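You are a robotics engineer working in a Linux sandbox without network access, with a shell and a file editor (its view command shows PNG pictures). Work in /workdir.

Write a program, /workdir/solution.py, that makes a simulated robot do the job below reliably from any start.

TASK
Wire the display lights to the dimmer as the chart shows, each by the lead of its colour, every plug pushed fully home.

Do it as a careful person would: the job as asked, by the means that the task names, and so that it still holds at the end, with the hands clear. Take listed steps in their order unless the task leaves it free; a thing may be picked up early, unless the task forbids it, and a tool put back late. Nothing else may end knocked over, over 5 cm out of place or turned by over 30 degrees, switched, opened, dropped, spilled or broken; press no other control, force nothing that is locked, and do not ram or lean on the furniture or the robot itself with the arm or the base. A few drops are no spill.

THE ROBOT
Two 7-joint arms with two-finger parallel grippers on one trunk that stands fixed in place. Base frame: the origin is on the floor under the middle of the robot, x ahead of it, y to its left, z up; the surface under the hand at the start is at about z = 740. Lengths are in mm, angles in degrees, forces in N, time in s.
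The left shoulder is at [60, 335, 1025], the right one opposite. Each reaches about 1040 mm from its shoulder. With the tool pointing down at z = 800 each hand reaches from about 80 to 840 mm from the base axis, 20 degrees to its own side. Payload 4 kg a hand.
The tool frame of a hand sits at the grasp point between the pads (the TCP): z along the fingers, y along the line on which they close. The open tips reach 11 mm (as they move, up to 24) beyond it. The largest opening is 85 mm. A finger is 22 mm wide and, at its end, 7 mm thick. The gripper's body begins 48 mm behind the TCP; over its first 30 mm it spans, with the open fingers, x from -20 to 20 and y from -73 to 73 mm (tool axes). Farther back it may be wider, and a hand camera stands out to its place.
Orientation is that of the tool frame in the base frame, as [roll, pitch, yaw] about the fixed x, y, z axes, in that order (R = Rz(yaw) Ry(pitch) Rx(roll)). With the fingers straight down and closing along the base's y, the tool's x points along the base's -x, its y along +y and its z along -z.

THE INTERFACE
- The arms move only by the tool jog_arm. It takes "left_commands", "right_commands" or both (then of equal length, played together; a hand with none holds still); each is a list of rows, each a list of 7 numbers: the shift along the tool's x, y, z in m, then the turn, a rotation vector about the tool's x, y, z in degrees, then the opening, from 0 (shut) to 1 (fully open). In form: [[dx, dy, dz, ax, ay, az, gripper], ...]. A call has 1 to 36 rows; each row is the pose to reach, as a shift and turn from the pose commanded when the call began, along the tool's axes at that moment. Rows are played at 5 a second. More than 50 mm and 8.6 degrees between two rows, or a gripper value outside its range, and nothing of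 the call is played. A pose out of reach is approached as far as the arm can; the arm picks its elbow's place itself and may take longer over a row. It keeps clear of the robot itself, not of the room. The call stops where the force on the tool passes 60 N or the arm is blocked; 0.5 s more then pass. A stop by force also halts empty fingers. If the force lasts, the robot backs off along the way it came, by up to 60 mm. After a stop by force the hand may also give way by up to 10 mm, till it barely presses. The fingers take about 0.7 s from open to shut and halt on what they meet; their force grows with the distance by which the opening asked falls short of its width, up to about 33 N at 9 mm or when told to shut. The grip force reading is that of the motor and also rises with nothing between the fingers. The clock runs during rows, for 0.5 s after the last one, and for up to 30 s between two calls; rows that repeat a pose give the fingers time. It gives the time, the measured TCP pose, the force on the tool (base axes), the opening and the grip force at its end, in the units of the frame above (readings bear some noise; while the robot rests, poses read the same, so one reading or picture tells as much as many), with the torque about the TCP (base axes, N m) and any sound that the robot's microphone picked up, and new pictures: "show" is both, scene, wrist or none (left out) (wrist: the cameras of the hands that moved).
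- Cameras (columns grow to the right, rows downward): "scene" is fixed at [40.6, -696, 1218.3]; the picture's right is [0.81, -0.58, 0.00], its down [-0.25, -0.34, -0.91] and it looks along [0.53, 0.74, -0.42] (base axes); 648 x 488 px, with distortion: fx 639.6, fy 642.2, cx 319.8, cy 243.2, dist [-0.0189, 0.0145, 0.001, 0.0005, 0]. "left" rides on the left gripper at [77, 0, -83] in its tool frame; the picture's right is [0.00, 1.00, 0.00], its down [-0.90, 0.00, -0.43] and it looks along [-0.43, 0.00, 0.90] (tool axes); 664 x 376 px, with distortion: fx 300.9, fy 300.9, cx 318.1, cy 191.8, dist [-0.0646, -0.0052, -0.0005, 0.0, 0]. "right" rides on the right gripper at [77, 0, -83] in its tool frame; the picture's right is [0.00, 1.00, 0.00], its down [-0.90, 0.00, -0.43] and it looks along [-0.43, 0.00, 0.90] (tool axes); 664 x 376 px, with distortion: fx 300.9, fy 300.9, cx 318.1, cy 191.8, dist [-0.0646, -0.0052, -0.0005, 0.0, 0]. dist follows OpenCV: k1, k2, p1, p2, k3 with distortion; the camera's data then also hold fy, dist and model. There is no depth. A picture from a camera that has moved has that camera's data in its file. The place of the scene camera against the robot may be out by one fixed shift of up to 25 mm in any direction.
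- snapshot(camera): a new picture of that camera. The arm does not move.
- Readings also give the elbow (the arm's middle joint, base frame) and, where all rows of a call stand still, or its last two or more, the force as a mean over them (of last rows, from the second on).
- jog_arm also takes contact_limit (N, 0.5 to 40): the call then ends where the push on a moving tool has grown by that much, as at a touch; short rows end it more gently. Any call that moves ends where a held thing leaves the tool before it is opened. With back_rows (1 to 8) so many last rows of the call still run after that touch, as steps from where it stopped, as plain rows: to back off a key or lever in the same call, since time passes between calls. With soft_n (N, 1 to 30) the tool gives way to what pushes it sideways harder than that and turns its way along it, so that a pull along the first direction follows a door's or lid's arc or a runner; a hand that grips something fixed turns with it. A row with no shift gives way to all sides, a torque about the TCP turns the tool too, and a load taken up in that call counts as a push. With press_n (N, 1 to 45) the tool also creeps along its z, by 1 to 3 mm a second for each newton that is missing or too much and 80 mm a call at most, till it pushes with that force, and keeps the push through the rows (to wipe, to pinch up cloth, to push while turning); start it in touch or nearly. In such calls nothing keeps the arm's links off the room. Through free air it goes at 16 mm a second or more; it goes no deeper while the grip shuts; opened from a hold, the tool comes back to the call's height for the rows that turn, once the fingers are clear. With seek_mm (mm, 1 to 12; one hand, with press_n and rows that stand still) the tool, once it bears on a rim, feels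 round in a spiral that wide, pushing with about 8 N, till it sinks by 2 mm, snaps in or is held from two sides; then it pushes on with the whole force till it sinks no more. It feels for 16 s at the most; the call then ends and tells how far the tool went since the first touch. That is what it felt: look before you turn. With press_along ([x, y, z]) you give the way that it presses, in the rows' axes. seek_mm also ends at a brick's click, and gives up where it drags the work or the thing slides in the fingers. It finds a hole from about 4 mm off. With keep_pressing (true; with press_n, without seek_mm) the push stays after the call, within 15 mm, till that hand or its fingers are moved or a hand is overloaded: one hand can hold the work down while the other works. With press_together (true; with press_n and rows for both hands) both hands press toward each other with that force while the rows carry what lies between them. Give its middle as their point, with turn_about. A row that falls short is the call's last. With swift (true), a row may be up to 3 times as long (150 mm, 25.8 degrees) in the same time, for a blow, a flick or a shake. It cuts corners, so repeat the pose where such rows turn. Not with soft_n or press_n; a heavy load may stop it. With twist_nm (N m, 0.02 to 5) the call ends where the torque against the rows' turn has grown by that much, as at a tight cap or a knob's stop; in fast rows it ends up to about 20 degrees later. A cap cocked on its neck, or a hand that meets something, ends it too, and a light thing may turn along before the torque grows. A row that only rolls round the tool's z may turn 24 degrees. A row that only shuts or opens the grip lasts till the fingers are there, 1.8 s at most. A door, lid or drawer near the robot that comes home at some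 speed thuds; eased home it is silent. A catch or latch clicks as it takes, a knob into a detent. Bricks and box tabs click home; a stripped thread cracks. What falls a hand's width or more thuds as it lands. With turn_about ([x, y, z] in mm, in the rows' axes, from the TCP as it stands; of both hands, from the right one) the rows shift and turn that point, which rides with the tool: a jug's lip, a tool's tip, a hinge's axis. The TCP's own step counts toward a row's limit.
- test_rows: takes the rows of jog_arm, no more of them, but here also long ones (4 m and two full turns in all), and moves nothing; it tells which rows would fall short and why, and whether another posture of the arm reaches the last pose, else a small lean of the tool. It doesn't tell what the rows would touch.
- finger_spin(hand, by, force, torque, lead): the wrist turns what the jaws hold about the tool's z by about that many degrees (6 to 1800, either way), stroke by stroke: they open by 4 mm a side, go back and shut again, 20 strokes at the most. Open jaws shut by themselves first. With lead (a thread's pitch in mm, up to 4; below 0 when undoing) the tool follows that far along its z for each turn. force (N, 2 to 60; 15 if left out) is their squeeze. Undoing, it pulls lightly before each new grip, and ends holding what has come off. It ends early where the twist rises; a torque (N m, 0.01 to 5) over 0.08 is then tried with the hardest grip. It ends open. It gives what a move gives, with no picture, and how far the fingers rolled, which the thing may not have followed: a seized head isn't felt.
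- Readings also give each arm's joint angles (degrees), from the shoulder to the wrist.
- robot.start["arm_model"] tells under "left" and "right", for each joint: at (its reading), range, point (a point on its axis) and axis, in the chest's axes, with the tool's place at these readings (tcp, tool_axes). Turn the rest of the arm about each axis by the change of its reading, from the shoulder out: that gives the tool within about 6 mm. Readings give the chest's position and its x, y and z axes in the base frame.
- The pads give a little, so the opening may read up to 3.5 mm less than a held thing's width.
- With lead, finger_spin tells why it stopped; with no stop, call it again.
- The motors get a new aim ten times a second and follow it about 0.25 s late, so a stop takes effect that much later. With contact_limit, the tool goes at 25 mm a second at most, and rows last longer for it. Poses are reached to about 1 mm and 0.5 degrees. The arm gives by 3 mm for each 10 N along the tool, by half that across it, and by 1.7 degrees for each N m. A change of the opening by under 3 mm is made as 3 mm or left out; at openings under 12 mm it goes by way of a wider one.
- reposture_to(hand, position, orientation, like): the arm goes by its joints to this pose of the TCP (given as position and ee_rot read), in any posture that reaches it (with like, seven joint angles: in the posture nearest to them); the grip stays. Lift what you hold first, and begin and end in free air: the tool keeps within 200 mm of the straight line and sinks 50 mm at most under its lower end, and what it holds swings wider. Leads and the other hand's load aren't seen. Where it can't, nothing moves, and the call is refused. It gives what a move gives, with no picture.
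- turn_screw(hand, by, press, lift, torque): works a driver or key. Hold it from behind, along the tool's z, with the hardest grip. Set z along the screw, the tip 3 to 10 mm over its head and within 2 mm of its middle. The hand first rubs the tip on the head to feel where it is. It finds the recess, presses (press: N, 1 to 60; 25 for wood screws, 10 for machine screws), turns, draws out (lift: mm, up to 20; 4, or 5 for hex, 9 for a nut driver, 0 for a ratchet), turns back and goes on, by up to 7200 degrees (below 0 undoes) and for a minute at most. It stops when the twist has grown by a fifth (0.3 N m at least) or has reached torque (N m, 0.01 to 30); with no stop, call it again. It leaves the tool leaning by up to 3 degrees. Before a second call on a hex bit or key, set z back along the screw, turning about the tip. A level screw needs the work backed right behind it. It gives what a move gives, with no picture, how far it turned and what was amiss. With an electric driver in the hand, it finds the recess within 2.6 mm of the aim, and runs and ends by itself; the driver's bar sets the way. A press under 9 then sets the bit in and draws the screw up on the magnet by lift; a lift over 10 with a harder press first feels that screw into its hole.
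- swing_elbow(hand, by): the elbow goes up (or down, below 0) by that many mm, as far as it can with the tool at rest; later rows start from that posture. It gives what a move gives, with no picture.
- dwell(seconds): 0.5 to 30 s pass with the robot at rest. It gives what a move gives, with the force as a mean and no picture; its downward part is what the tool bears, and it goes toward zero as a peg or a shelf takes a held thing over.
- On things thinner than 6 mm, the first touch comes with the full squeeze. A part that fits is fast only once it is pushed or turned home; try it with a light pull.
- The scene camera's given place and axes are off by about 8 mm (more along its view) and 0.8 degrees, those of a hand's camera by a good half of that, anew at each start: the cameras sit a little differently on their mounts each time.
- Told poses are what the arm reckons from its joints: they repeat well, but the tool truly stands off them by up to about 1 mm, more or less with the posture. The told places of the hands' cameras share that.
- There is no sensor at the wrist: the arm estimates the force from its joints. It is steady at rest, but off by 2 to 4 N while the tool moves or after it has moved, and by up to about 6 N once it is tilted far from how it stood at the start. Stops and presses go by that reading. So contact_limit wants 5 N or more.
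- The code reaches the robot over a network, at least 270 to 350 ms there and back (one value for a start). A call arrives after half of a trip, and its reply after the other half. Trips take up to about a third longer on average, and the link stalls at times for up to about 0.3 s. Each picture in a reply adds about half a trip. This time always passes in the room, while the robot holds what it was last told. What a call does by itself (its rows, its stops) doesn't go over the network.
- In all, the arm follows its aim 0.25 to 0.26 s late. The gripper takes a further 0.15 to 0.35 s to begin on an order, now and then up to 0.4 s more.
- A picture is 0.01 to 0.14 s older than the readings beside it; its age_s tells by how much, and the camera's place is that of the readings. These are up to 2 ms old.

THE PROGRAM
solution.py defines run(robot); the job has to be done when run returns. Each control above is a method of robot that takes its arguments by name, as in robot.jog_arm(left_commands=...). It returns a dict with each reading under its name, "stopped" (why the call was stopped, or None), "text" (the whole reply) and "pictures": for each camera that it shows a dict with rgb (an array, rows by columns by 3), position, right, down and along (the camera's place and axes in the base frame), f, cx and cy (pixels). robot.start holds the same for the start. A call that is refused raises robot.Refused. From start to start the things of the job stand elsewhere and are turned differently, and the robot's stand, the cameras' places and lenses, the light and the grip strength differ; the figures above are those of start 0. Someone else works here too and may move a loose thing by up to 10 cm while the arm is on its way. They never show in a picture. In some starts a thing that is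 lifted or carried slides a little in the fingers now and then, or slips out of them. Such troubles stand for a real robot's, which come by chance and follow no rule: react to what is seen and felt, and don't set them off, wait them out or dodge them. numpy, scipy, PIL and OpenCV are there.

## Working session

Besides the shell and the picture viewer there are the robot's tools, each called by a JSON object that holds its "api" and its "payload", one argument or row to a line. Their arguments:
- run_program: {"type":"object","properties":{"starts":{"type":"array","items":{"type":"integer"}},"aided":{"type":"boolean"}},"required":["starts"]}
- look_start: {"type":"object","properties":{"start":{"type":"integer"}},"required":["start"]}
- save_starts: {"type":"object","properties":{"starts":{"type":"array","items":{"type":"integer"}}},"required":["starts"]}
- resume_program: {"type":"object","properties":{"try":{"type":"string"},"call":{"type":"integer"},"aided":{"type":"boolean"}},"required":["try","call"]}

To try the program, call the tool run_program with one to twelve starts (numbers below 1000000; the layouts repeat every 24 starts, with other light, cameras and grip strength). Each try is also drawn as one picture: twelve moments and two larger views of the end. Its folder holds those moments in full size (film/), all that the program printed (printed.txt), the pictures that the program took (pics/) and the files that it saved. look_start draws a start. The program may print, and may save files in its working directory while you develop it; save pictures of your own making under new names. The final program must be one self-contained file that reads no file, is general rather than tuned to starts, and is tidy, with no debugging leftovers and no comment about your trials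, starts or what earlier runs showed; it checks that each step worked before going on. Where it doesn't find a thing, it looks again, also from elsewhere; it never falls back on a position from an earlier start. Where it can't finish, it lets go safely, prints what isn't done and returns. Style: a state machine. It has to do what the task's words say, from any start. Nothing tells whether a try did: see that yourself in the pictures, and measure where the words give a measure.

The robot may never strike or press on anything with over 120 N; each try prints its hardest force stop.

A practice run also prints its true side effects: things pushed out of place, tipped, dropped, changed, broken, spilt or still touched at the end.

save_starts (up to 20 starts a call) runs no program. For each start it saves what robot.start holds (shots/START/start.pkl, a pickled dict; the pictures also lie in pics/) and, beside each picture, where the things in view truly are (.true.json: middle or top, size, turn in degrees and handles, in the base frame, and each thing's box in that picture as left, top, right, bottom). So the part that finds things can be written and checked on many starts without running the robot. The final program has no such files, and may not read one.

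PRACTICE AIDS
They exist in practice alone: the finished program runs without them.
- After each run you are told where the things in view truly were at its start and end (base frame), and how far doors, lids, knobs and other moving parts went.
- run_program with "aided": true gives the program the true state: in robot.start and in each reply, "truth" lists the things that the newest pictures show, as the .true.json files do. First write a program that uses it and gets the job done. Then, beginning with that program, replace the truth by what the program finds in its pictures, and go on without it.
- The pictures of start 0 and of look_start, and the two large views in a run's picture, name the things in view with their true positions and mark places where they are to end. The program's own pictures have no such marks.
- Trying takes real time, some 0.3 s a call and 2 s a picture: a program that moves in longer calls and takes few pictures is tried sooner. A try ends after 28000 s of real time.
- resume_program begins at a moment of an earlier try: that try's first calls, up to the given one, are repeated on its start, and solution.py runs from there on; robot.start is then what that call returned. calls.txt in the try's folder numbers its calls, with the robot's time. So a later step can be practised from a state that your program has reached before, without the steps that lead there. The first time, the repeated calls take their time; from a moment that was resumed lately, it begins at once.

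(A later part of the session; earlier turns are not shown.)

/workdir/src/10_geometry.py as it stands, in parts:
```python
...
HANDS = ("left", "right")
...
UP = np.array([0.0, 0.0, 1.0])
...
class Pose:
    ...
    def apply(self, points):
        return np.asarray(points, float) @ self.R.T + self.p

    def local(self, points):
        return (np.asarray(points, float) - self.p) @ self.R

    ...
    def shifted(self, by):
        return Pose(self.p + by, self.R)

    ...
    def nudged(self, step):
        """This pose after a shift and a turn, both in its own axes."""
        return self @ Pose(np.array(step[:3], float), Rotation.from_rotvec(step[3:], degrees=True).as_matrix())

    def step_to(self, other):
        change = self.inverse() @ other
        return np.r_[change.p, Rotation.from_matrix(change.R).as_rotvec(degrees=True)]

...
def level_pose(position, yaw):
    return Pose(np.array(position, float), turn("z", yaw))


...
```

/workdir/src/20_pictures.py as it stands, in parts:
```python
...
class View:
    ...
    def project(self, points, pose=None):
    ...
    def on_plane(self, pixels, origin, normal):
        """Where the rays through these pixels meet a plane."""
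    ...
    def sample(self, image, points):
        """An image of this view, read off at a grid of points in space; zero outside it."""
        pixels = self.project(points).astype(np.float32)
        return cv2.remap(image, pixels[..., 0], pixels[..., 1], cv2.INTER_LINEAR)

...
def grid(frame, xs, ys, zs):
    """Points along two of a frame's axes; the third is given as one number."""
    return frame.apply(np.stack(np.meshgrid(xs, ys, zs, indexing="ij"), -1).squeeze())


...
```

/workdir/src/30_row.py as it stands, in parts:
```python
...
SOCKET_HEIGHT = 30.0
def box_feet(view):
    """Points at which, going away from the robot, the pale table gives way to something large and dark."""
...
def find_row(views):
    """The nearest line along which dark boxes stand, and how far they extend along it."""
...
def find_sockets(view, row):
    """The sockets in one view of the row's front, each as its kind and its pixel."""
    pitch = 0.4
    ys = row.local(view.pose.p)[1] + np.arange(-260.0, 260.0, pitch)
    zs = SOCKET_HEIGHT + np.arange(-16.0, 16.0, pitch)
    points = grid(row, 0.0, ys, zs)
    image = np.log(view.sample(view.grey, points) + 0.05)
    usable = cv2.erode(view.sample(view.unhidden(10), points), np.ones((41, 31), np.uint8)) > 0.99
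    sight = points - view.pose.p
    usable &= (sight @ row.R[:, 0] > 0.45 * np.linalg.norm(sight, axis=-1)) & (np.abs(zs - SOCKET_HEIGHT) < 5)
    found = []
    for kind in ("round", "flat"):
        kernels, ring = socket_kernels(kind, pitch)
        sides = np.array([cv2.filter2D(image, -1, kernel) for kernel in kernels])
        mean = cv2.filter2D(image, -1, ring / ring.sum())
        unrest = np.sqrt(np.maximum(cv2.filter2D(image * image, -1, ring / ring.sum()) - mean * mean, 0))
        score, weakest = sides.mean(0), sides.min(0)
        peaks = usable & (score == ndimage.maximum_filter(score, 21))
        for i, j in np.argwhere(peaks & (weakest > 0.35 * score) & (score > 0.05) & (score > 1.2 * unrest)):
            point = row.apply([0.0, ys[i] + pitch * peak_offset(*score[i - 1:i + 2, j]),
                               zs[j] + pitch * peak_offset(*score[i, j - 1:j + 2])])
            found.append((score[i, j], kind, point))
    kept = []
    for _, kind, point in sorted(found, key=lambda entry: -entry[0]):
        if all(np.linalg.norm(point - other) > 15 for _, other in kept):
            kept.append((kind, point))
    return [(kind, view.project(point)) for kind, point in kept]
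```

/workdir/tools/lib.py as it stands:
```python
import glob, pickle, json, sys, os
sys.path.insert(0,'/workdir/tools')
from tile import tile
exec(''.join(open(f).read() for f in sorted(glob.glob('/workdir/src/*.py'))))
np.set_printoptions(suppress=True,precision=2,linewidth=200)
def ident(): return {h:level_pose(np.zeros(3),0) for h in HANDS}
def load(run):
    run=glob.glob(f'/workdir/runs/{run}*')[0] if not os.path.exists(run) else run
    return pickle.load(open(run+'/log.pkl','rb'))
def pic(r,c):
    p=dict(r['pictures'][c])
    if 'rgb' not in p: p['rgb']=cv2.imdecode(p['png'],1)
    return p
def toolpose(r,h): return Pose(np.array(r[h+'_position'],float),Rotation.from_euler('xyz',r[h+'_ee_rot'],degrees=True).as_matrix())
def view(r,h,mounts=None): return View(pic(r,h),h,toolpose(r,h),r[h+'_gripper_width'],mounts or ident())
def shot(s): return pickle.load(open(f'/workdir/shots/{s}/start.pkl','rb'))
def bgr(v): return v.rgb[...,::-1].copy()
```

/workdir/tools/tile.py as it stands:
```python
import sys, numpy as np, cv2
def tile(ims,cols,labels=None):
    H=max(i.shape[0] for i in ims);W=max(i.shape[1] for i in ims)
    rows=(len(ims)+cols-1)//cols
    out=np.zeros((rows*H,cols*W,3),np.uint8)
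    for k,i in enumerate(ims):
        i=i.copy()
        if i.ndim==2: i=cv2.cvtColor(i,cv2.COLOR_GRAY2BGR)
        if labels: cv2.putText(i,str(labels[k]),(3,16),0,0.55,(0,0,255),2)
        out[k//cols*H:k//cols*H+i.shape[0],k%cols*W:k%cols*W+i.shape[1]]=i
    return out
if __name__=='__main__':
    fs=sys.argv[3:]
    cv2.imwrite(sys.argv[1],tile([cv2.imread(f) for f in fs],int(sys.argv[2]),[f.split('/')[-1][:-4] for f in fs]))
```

{"api": "run_program", "payload": {
  "starts": [3,8,15,18,20,21]
}}

```text
start 3: the program crashed; ended at 3 s after 2 calls; force stops 0; side effects: none; picture: runs/009_start3/film.png
truly, at the start (base frame, mm): red lead middle [608.0, 409.0, 743.0]; red plug middle [552.0, 275.0, 746.0], turned 167.0 degrees; red plug middle [603.0, 264.0, 746.0], turned 167.0 degrees; blue lead middle [641.0, -24.0, 743.0]; blue plug middle [560.0, 89.0, 746.0], turned 34.0 degrees; blue plug middle [603.0, 119.0, 746.0], turned 34.0 degrees; yellow lead middle [663.0, 322.0, 743.0]; yellow plug middle [614.0, 187.0, 746.0], turned 169.0 degrees; yellow plug middle [665.0, 177.0, 746.0], turned 169.0 degrees; black lead middle [423.0, -77.0, 738.0]; black plug middle [490.0, 51.0, 746.0], turned -38.0 degrees; black plug middle [531.0, 19.0, 746.0], turned -38.0 degrees
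truly, at the end (base frame, mm): red lead middle [608.0, 409.0, 743.0]; red plug middle [552.0, 275.0, 746.0], turned 167.0 degrees; red plug middle [603.0, 264.0, 746.0], turned 167.0 degrees; blue lead middle [641.0, -24.0, 743.0]; blue plug middle [560.0, 89.0, 746.0], turned 34.0 degrees; blue plug middle [603.0, 119.0, 746.0], turned 34.0 degrees; yellow lead middle [663.0, 322.0, 743.0]; yellow plug middle [614.0, 187.0, 746.0], turned 169.0 degrees; yellow plug middle [665.0, 177.0, 746.0], turned 169.0 degrees; black lead middle [423.0, -77.0, 738.0]; black plug middle [490.0, 51.0, 746.0], turned -38.0 degrees; black plug middle [531.0, 19.0, 746.0], turned -38.0 degrees
Traceback (most recent call last):
  File "solution.py", line 412, in run
    for h in HANDS: arms.turn_wrist_over(h)
                    ~~~~~~~~~~~~~~~~~~~~^^^
  File "solution.py", line 379, in turn_wrist_over
    self.take(self.robot.reposture_to(hand=hand, position=self.reply[hand + "_position"],
              ~~~~~~~~~~~~~~~~~~~~~~~^^^^^^^^^^^^^^^^^^^^^^^^^^^^^^^^^^^^^^^^^^^^^^^^^^^^
  File "solution.py", line 397, in call
    try: reply = getattr(s._r, name)(**kw)
                 ~~~~~~~~~~~~~~~~~~~^^^^^^
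Refused: it found no way there; nothing moved

start 8: the program ran to its end; ended at 80 s after 23 calls; force stops 0; side effects: none; picture: runs/009_start8/film.png
truly, at the start (base frame, mm): red lead middle [377.0, 200.0, 743.0]; red plug middle [311.0, 71.0, 746.0], turned 163.0 degrees; red plug middle [361.0, 56.0, 746.0], turned 163.0 degrees; blue lead middle [469.0, -63.0, 746.0]; blue plug middle [443.0, 82.0, 746.0], turned -13.0 degrees; blue plug middle [494.0, 71.0, 746.0], turned -13.0 degrees; yellow lead middle [504.0, 289.0, 743.0]; yellow plug middle [460.0, 151.0, 746.0], turned 173.0 degrees; yellow plug middle [512.0, 144.0, 746.0], turned 173.0 degrees; black lead middle [482.0, -133.0, 743.0]; black plug middle [393.0, -19.0, 746.0], turned 28.0 degrees; black plug middle [439.0, 5.0, 746.0], turned 28.0 degrees; wiring chart middle [831.0, 73.0, 873.0], turned -84.0 degrees
truly, at the end (base frame, mm): red lead middle [377.0, 200.0, 743.0]; red plug middle [311.0, 71.0, 746.0], turned 163.0 degrees; red plug middle [361.0, 56.0, 746.0], turned 163.0 degrees; blue lead middle [469.0, -63.0, 746.0]; blue plug middle [443.0, 82.0, 746.0], turned -13.0 degrees; blue plug middle [494.0, 71.0, 746.0], turned -13.0 degrees; yellow lead middle [504.0, 289.0, 743.0]; yellow plug middle [460.0, 151.0, 746.0], turned 173.0 degrees; yellow plug middle [512.0, 144.0, 746.0], turned 173.0 degrees; black lead middle [482.0, -133.0, 743.0]; black plug middle [393.0, -19.0, 746.0], turned 28.0 degrees; black plug middle [439.0, 5.0, 746.0], turned 28.0 degrees
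[560.   0. 740.] -0.6002715067613671 [-308.79259224  266.79660721]

start 15: the program ran to its end; ended at 80 s after 23 calls; force stops 0; side effects: none; picture: runs/009_start15/film.png
truly, at the start (base frame, mm): red lead middle [522.0, 351.0, 743.0]; red plug middle [499.0, 208.0, 746.0], turned -179.0 degrees; red plug middle [551.0, 210.0, 746.0], turned -179.0 degrees; blue lead middle [489.0, -66.0, 744.0]; blue plug middle [414.0, 55.0, 746.0], turned 22.0 degrees; blue plug middle [462.0, 74.0, 746.0], turned 22.0 degrees; yellow lead middle [587.0, 211.0, 773.0]; yellow plug middle [520.0, 97.0, 746.0], turned 161.0 degrees; yellow plug middle [569.0, 79.0, 746.0], turned 161.0 degrees; black lead middle [498.0, -193.0, 743.0]; black plug middle [456.0, -54.0, 746.0], turned 6.0 degrees; black plug middle [508.0, -49.0, 746.0], turned 6.0 degrees
truly, at the end (base frame, mm): red lead middle [522.0, 351.0, 743.0]; red plug middle [499.0, 208.0, 746.0], turned -179.0 degrees; red plug middle [551.0, 210.0, 746.0], turned -179.0 degrees; blue lead middle [489.0, -66.0, 744.0]; blue plug middle [414.0, 55.0, 746.0], turned 22.0 degrees; blue plug middle [462.0, 74.0, 746.0], turned 22.0 degrees; yellow lead middle [587.0, 211.0, 773.0]; yellow plug middle [520.0, 97.0, 746.0], turned 161.0 degrees; yellow plug middle [569.0, 79.0, 746.0], turned 161.0 degrees; black lead middle [498.0, -193.0, 743.0]; black plug middle [456.0, -54.0, 746.0], turned 6.0 degrees; black plug middle [508.0, -49.0, 746.0], turned 6.0 degrees; wiring chart middle [862.0, 169.0, 873.0], turned -82.0 degrees
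[608.   0. 740.] 0.10999483057724564 [-337.46394282  289.45874146]

start 18: the program ran to its end; ended at 79 s after 23 calls; force stops 0; side effects: none; picture: runs/009_start18/film.png
truly, at the start (base frame, mm): red lead middle [565.0, 230.0, 744.0]; red plug middle [488.0, 118.0, 748.0], turned 167.0 degrees; red plug middle [547.0, 75.0, 746.0], turned 163.0 degrees; blue lead middle [650.0, -311.0, 743.0]; blue plug middle [618.0, -173.0, 746.0], turned 7.0 degrees; blue plug middle [666.0, -166.0, 746.0], turned 3.0 degrees; yellow lead middle [521.0, 148.0, 743.0]; yellow plug middle [551.0, 7.0, 746.0], turned -159.0 degrees; yellow plug middle [599.0, 28.0, 746.0], turned -163.0 degrees; black lead middle [619.0, -200.0, 743.0]; black plug middle [574.0, -63.0, 746.0], turned 7.0 degrees; black plug middle [625.0, -55.0, 746.0], turned 7.0 degrees
truly, at the end (base frame, mm): red lead middle [565.0, 230.0, 744.0]; red plug middle [488.0, 118.0, 748.0], turned 167.0 degrees; red plug middle [547.0, 75.0, 746.0], turned 163.0 degrees; blue lead middle [650.0, -311.0, 743.0]; blue plug middle [618.0, -173.0, 746.0], turned 7.0 degrees; blue plug middle [666.0, -166.0, 746.0], turned 3.0 degrees; yellow lead middle [521.0, 148.0, 743.0]; yellow plug middle [551.0, 7.0, 746.0], turned -159.0 degrees; yellow plug middle [599.0, 28.0, 746.0], turned -163.0 degrees; black lead middle [619.0, -200.0, 743.0]; black plug middle [574.0, -63.0, 746.0], turned 7.0 degrees; black plug middle [625.0, -55.0, 746.0], turned 7.0 degrees; wiring chart middle [949.0, -27.0, 873.0], turned -95.0 degrees
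[709.   0. 740.] -0.052685662662150586 [-379.31746795  226.00198188]

start 20: the program ran to its end; ended at 79 s after 23 calls; force stops 0; side effects: none; picture: runs/009_start20/film.png
truly, at the start (base frame, mm): red lead middle [353.0, 14.0, 742.0]; red plug middle [400.0, -123.0, 746.0], turned -151.0 degrees; red plug middle [445.0, -98.0, 746.0], turned -151.0 degrees; blue lead middle [524.0, -351.0, 743.0]; blue plug middle [524.0, -205.0, 746.0], turned -2.0 degrees; blue plug middle [573.0, -217.0, 746.0], turned -9.0 degrees; yellow lead middle [507.0, 83.0, 743.0]; yellow plug middle [491.0, -61.0, 746.0], turned -176.0 degrees; yellow plug middle [542.0, -57.0, 746.0], turned -176.0 degrees; black lead middle [478.0, -407.0, 743.0]; black plug middle [393.0, -287.0, 746.0], turned 26.0 degrees; black plug middle [440.0, -271.0, 746.0], turned 23.0 degrees
truly, at the end (base frame, mm): red lead middle [353.0, 14.0, 742.0]; red plug middle [400.0, -123.0, 746.0], turned -151.0 degrees; red plug middle [445.0, -98.0, 746.0], turned -151.0 degrees; blue lead middle [524.0, -351.0, 743.0]; blue plug middle [524.0, -205.0, 746.0], turned -2.0 degrees; blue plug middle [573.0, -217.0, 746.0], turned -9.0 degrees; yellow lead middle [507.0, 83.0, 743.0]; yellow plug middle [491.0, -61.0, 746.0], turned -176.0 degrees; yellow plug middle [542.0, -57.0, 746.0], turned -176.0 degrees; black lead middle [478.0, -407.0, 743.0]; black plug middle [393.0, -287.0, 746.0], turned 26.0 degrees; black plug middle [440.0, -271.0, 746.0], turned 23.0 degrees; wiring chart middle [866.0, -24.0, 873.0], turned -86.0 degrees
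[618.   0. 740.] -0.26701213826069675 [-478.27175505  132.29559561]

start 21: the program ran to its end; ended at 80 s after 23 calls; force stops 0; side effects: none; picture: runs/009_start21/film.png
truly, at the start (base frame, mm): red lead middle [563.0, 134.0, 743.0]; red plug middle [465.0, 28.0, 746.0], turned 148.0 degrees; red plug middle [509.0, 0.0, 746.0], turned 148.0 degrees; blue lead middle [579.0, -211.0, 743.0]; blue plug middle [564.0, -64.0, 746.0], turned -17.0 degrees; blue plug middle [613.0, -79.0, 746.0], turned -17.0 degrees; yellow lead middle [723.0, 96.0, 779.0]; yellow plug middle [632.0, 13.0, 746.0], turned 147.0 degrees; yellow plug middle [676.0, -15.0, 746.0], turned 147.0 degrees; black lead middle [433.0, -372.0, 740.0]; black plug middle [499.0, -243.0, 746.0], turned -37.0 degrees; black plug middle [540.0, -274.0, 746.0], turned -37.0 degrees
truly, at the end (base frame, mm): red lead middle [563.0, 134.0, 743.0]; red plug middle [465.0, 28.0, 746.0], turned 148.0 degrees; red plug middle [509.0, 0.0, 746.0], turned 148.0 degrees; blue lead middle [579.0, -211.0, 743.0]; blue plug middle [564.0, -64.0, 746.0], turned -17.0 degrees; blue plug middle [613.0, -79.0, 746.0], turned -17.0 degrees; yellow lead middle [723.0, 96.0, 779.0]; yellow plug middle [632.0, 13.0, 746.0], turned 147.0 degrees; yellow plug middle [676.0, -15.0, 746.0], turned 147.0 degrees; black lead middle [433.0, -372.0, 740.0]; black plug middle [499.0, -243.0, 746.0], turned -37.0 degrees; black plug middle [540.0, -274.0, 746.0], turned -37.0 degrees; wiring chart middle [936.0, -177.0, 873.0], turned -85.0 degrees
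[714.   0. 740.] -0.36414843820222526 [-476.19477101  134.18874702]
```

```bash
cd /workdir; ls runs; cat runs/*_start3/notes.txt runs/*_start8/notes.txt | cut -c1-210 | sed 's/  */ /g'
```

```text
002_start1
004_start0
005_start0
006_start0
007_start0
008_start0
009_start15
009_start18
009_start20
009_start21
009_start3
009_start8
1 REFUSED reposture_to it found no way there; nothing moved
6 left (np.float64(329.00200748631175), 0, 25, 215, 42) [509. 330. 871.] [ 0.4 0.2 -0.7 -0. 0.4 -0.3] [ -17.8 22.8 -22.3 126. -131.1 -11.7 -47.1] None
7 left (np.float64(199.00200748631175), 0, 25, 215, 42) [507. 200. 871.] [-0.1 -0.6 0.1 -0.1 -0.1 0.2] [ 15.3 23.6 -9. 122.6 -128.2 -16.6 -70. ] None
8 left (np.float64(139.00200748631175), -35.0, 20, 215, 46) [522. 167. 873.] [ 0.7 0. -0.4 0. -0.2 0.1] [ -17. 34.3 -45.7 112.6 -137.8 -27.6 -18.9] None
9 left (np.float64(139.00200748631175), 35.0, 20, 215, 46) [521. 112. 873.] [ 0.2 -0.4 0.3 -0.1 0.1 -0.1] [ 28.3 34.7 -12.4 97.9 -143.8 -47.9 -97.4] None
10 left (np.float64(109.00200748631175), 0, 5, 215, 55) [522. 109. 870.] [-0.3 0.3 -0.9 0.3 -0.1 0.1] [ 6.4 38.9 -32.6 92.6 -151.3 -52. -49. ] None
11 left (np.float64(49.002007486311754), 0, 25, 215, 42) [506. 50. 871.] [ 0.5 -0.6 0.6 -0.3 -0.2 0.2] [ 35.8 31. -8.4 108.1 -133.9 -29.8 -79.9] None
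12 left (np.float64(169.00200748631175), 0, 25, 300, 40) [437. 170. 920.] [-0.2 0.7 0.4 -0. -0. -0. ] [ 21.5 12.3 -12.7 126.8 -139.8 -25.1 -67.2] None
13 left [ 19.9 22.1 -19.8 78.3 -153. -60.3 -45.7]
15 right (np.float64(-230.99799251368825), 0, 25, 215, 42) [ 503. -230. 871.] [-0.2 -0.7 0.3 0. 0.1 -0.2] [ -7.6 26. -33.1 124.2 -110.7 -23.8 -82.9] None
16 right (np.float64(-100.99799251368825), 0, 25, 215, 42) [ 504. -100. 871.] [ 0.4 0.1 0. 0. 0.1 -0.2] [ 12. 32.3 -34.2 113.3 -114.8 -36.8 -92.8] None
17 right (np.float64(-40.997992513688246), 35.0, 20, 215, 46) [520. -68. 873.] [-0.1 -0.1 -0.3 0.1 -0. 0.4] [ -5.6 41.3 -53.2 105.7 -122.4 -38.4 -43.9] None
18 right (np.float64(-40.997992513688246), -35.0, 20, 215, 46) [520. -13. 873.] [ 0.1 0.7 0.1 -0.2 -0.1 0.2] [ 28.9 44.5 -29.1 83.6 -134. -63.1 -110.4] None
19 right (np.float64(-10.997992513688246), 0, 5, 215, 55) [521. -11. 870.] [ 0. -0.4 0.2 0.2 -0.1 -0.5] [ 12.7 48.8 -45.3 80.7 -138.8 -63.4 -65.5] None
20 right (np.float64(49.002007486311754), 0, 25, 215, 42) [506. 50. 871.] [ 0. -0.4 -0.7 0.1 0.2 0.3] [ 29.5 42.9 -34.5 92.3 -120.3 -51.4 -94.1] None
21 right (np.float64(-70.99799251368825), 0, 25, 300, 40) [434. -70. 920.] [-0. -0.1 0.8 0.1 -0. 0.2] [ 17.7 23.9 -38.5 115.3 -125. -43.3 -93.5] None
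22 right [ 21.6 34.3 -41. 65. -133.7 -73.7 -62.5]
```

```bash
cd /workdir; cat >> src/30_row.py <<'EOF'


@dataclass
class Socket:
    kind: str
    along: float                    # its place along the row
    sightings: list
    name: str = ""


def group_sightings(row, views):
    """The sockets that these views show, from left to right, each with all its sightings."""
    sockets = []
    for view in views:
        feet = row.local(box_feet(view))[:, 0]
        feet = feet[np.abs(feet) < 20]
        front = row.shifted(row.R[:, 0] * (np.median(feet) if len(feet) > 15 else 0.0))
        for kind, pixel in find_sockets(view, front):
            along = row.local(view.on_plane(pixel, front.p, front.R[:, 0]))[1]
            same = [socket for socket in sockets if socket.kind == kind and abs(socket.along - along) < 14]
            if not same:
                sockets.append(Socket(kind, along, []))
            (same or sockets)[-1].sightings.append((view, pixel))
    return sorted(sockets, key=lambda socket: -socket.along)


def adjust(row, sockets, mounts):
    """Fits the row, its sockets and the mounts of both cameras to all sightings; returns their misses in pixels."""
    def unpack(values):
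        fitted = {hand: mounts[hand].nudged(values[6 * k:6 * k + 6]) for k, hand in enumerate(HANDS)}
        return fitted, row.nudged([values[12], 0.0, 0.0, 0.0, 0.0, values[13]]), values[14], values[15:]

    def misses(values):
        fitted, frame, height, places = unpack(values)
        return np.array([view.project(frame.apply([0.0, along, height]), view.told @ fitted[view.hand]) - pixel
                         for socket, along in zip(sockets, places) for view, pixel in socket.sightings])

    def residuals(values):
        fitted, origin = unpack(values)[0], level_pose(np.zeros(3), 0.0)
        priors = [origin.step_to(fitted[hand]) / [15, 15, 20, 2, 2, 2] for hand in HANDS]
        return np.concatenate([misses(values).ravel(), *priors, [values[14] - SOCKET_HEIGHT]])

    start = np.r_[np.zeros(14), SOCKET_HEIGHT, [socket.along for socket in sockets]]
    best = least_squares(residuals, least_squares(residuals, start, loss="soft_l1").x, loss="cauchy", f_scale=0.6).x
    errors = iter(np.linalg.norm(misses(best), axis=1))
    fitted, frame, height, places = unpack(best)
    mounts.update(fitted)
    for socket, along in zip(sockets, places):
        socket.along = along
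        socket.sightings = [sighting for sighting in socket.sightings if next(errors) < 1.5]
    return frame.shifted(UP * (height - SOCKET_HEIGHT))
EOF
cat > tools/t_cal.py <<'EOF'
from lib import *
import time
for run in sys.argv[1:]:
    L=load(run); m=ident(); t=time.time()
    row,span=find_row([view(L[4],h,m) for h in HANDS])
    V=[view(L[k],'left',m) for k in range(6,13)]+[view(L[k],'right',m) for k in range(15,22)]
    S=group_sightings(row,V); print(run,[(s.kind[0],round(s.along),len(s.sightings)) for s in S])
    S=[s for s in S if len(s.sightings)>1]
    row=adjust(row,S,m); S=group_sightings(row,V); row=adjust(row,S,m)
    o=level_pose([0,0,0],0)
    print('  ',row.p,round(row.yaw,2),[(s.kind[0],round(float(s.along),1),len(s.sightings)) for s in S],[o.step_to(m[h]) for h in HANDS],round(time.time()-t,1))
    e=[np.linalg.norm(v.project(row.apply([0,s.along,30]))-p) for s in S for v,p in s.sightings]; print('   res',np.percentile(e,[50,90,100]))
    pickle.dump((row,m,[(s.kind,s.along) for s in S]),open(glob.glob(f'/workdir/runs/{run}*')[0]+'/cal.pkl','wb'))
EOF
python3 tools/t_cal.py 009_start8 009_start15 009_start18 009_start20 009_start21
```

```text
009_start8 [('f', 364, 3), ('r', 219, 6), ('r', 94, 7), ('f', 57, 6), ('f', 15, 5), ('r', -27, 5), ('r', -126, 5), ('r', -147, 1), ('r', -263, 3)]
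   [559.34   0.01 739.24] -0.17 [('f', 368.9, 3), ('r', 229.0, 7), ('r', 108.8, 12), ('f', 68.7, 11), ('f', 28.7, 11), ('r', -11.2, 12), ('r', -131.1, 7), ('r', -268.8, 2), ('f', -271.2, 1)] [array([ 4.12, -1.78,  4.22,  0.17,  0.53, -0.53]), array([ -3.74,   4.71, -13.81,   0.08,  -0.01,   0.04])] 6.5
   res [0.24 0.49 0.7 ]
009_start15 [('f', 367, 3), ('r', 221, 5), ('r', 109, 7), ('r', 95, 5), ('f', 73, 5), ('f', 59, 6), ('f', 31, 6), ('f', 17, 5), ('r', -5, 7), ('r', -25, 5), ('r', -144, 8), ('f', -276, 3)]Traceback (most recent call last):
  File "/workdir/tools/t_cal.py", line 9, in <module>
    row=adjust(row,S,m); S=group_sightings(row,V); row=adjust(row,S,m)
                           ~~~~~~~~~~~~~~~^^^^^^^
  File "<string>", line 317, in group_sightings
  File "<string>", line 292, in find_sockets
TypeError: peak_offset() missing 1 required positional argument: 'after'
```

```bash
cd /workdir; cat > tools/t_cal.py <<'EOF'
from lib import *
import time
ims=[]
for run in sys.argv[1:]:
    L=load(run); m=ident(); t=time.time()
    row,span=find_row([view(L[4],h,m) for h in HANDS])
    V=[view(L[k],'left',m) for k in range(6,13)]+[view(L[k],'right',m) for k in range(15,22)]
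    o=level_pose([0,0,0],0)
    for h in HANDS:
        S=[s for s in group_sightings(row,[v for v in V if v.hand==h]) if len(s.sightings)>1]
        r=adjust(row,S,m); print(run,h,r.p,round(r.yaw,2),[(s.kind[0],round(float(r.apply([0,s.along,0])[1]),1),len(s.sightings)) for s in S],o.step_to(m[h]))
    row=r;S=group_sightings(row,V); row=adjust(row,S,m)
    print('  ',row.p,round(row.yaw,2),[(s.kind[0],round(float(s.along),1),len(s.sightings)) for s in S],[o.step_to(m[h]) for h in HANDS],round(time.time()-t,1))
    e=[np.linalg.norm(v.project(row.apply([0,s.along,30]))-p) for s in S for v,p in s.sightings]; print('   res',np.percentile(e,[50,90,100]))
    pickle.dump((row,m,[(s.kind,s.along) for s in S]),open(glob.glob(f'/workdir/runs/{run}*')[0]+'/cal.pkl','wb'))
    c=np.median([s.along for s in S])
    strip=[]
    for v,sg in ((V[0],1),(V[7],-1)):
        P=grid(row,0,c+sg*240+np.arange(160,-160,-.5),np.arange(70,-5,-.5)); im=np.ascontiguousarray(v.sample(v.rgb,P).transpose(1,0,2)[...,::-1]); strip.append(im)
    ims+=strip
cv2.imwrite('view/a.png',tile(ims,2))
EOF
sed -i 's/    usable = cv2.erode(view.sample(view.unhidden(10), points), np.ones((41, 31), np.uint8)) > 0.99/    usable = cv2.erode(view.sample(view.unhidden(10), points), np.ones((41, 31), np.uint8), borderValue=0) > 0.99/' src/30_row.py
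python3 tools/t_cal.py 009_start8 009_start15 009_start18 009_start20 009_start21
```

```text
009_start8 left [559.64   0.   739.82] -0.16 [('f', 368.9, 3), ('r', 228.8, 6), ('r', 108.7, 7), ('f', 68.6, 6), ('f', 28.7, 5), ('r', -11.2, 5)] [ 3.98 -1.21  3.95  0.17  0.56 -0.55]
009_start8 right [559.39   0.01 739.96] -0.28 [('r', -131.1, 5), ('r', -268.4, 3)] [ -4.62   4.77 -15.21   0.01   0.24   0.04]
   [559.33   0.01 739.25] -0.17 [('f', 368.7, 3), ('r', 229.2, 1), ('r', 228.7, 6), ('r', 108.9, 5), ('r', 108.5, 7), ('f', 68.8, 5), ('f', 68.4, 6), ('f', 28.8, 6), ('f', 28.4, 5), ('r', -11.1, 7), ('r', -11.5, 4), ('r', -130.9, 6), ('r', -268.7, 2), ('f', -271.0, 1)] [array([ 3.92, -1.84,  4.2 ,  0.15,  0.52, -0.53]), array([ -3.66,   4.65, -13.83,   0.07,   0.  ,   0.04])] 6.6
   res [0.25 0.48 0.71]
009_start15 left [608.77   0.   739.8 ] 0.13 [('f', 370.8, 3), ('r', 231.3, 4), ('r', 111.6, 2), ('r', 111.7, 5), ('f', 71.6, 6), ('f', 31.8, 5), ('r', -8.1, 5)] [ 3.98 -2.24  6.37 -0.06  0.41 -0.18]
009_start15 right [609.75   0.   739.96] -0.12 [('r', 110.2, 5), ('f', 70.0, 5), ('f', 29.8, 6), ('r', -10.1, 7), ('r', -130.2, 7), ('f', -270.4, 3)] [ 4.28 -0.79  7.56 -0.6  -0.09  0.41]
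   [608.99   0.   739.53] 0.09 [('f', 370.6, 3), ('r', 231.0, 6), ('r', 110.9, 5), ('r', 111.3, 7), ('f', 71.0, 11), ('f', 30.7, 6), ('f', 31.4, 5), ('r', -9.3, 7), ('r', -8.4, 5), ('r', -129.5, 6), ('r', -128.2, 1), ('f', -269.7, 3)] [array([ 3.58, -2.34,  6.56, -0.09,  0.42, -0.15]), array([ 4.62, -2.51,  7.4 , -0.84,  0.03,  0.29])] 6.9
   res [0.29 0.65 0.92]
009_start18 left [709.42  -0.   740.08] -0.02 [('f', 320.5, 3), ('r', 180.4, 4), ('r', 60.2, 7), ('f', 20.1, 6), ('f', -20.0, 5), ('r', -59.9, 5)] [-0.24 -0.13  4.63 -0.11  0.34  0.15]
009_start18 right [709.84  -0.   738.62] -0.08 [('r', 59.4, 5), ('f', 19.4, 5), ('f', -20.6, 6), ('r', -60.5, 7), ('r', -180.4, 7), ('r', -321.4, 1)] [ 2.51  2.41 -0.78 -0.21 -0.07 -0.12]
   [709.5   -0.   738.71] -0.05 [('f', 320.4, 3), ('r', 180.2, 4), ('r', 59.9, 12), ('f', 19.8, 11), ('f', -20.2, 11), ('r', -60.2, 12), ('r', -180.1, 8), ('r', -317.9, 1), ('f', -320.1, 1)] [array([-0.44, -1.01,  5.47, -0.1 ,  0.33,  0.17]), array([ 2.61,  1.97, -1.07, -0.29, -0.01, -0.14])] 6.7
   res [0.24 0.49 0.69]
009_start20 left [609.54   0.04 742.94] -0.2 [('f', 221.1, 3), ('r', 81.0, 4), ('r', -39.2, 7), ('f', -79.4, 5), ('f', -119.5, 5), ('r', -159.4, 5)] [ 2.22  2.68 -0.4  -0.78  0.4   0.07]
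009_start20 right [609.71   0.04 739.62] 0.03 [('r', -39.6, 5), ('f', -79.7, 5), ('f', -119.7, 5), ('r', -159.8, 6), ('r', -279.8, 6), ('r', -422.8, 1)] [ 0.85 -4.31 -5.01 -0.28  0.08 -0.18]
   [609.82   0.04 739.65] -0.07 [('f', 221.1, 3), ('r', 80.8, 4), ('r', -39.4, 12), ('f', -79.6, 10), ('f', -119.7, 11), ('r', -159.7, 11), ('r', -279.9, 8), ('f', -420.1, 1), ('r', -422.6, 1)] [array([ 1.72,  0.86,  1.86, -0.65,  0.5 ,  0.  ]), array([ 0.94, -4.35, -5.24, -0.27,  0.06, -0.14])] 6.6
   res [0.3  0.76 1.49]
009_start21 left [708.26   0.04 739.88] -0.18 [('f', 218.7, 2), ('r', 78.3, 2), ('r', -41.7, 5), ('f', -81.8, 4), ('f', -121.6, 4), ('r', -161.4, 3)] [ 0.72 -3.19  1.43 -0.19 -0.53  0.29]
009_start21 right [710.01   0.03 737.91] -0.16 [('r', -38.6, 5), ('f', -78.8, 5), ('f', -119.0, 6), ('r', -159.1, 7), ('r', -279.6, 5), ('r', -417.3, 2)] [ 5.9   1.28 -3.47  0.14 -0.31 -0.24]
   [709.37   0.03 737.04] 0.0 [('f', 220.5, 3), ('r', 80.7, 7), ('r', -39.2, 10), ('f', -79.4, 9), ('r', -123.8, 1), ('f', -119.5, 10), ('r', -159.6, 11), ('r', -279.8, 7), ('r', -417.7, 2), ('f', -420.6, 1)] [array([ 2.21, -4.94,  4.17, -0.22, -0.4 ,  0.19]), array([ 5.19,  0.64, -2.71,  0.16, -0.24, -0.35])] 6.8
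   res [0.42 0.87 1.49]
```

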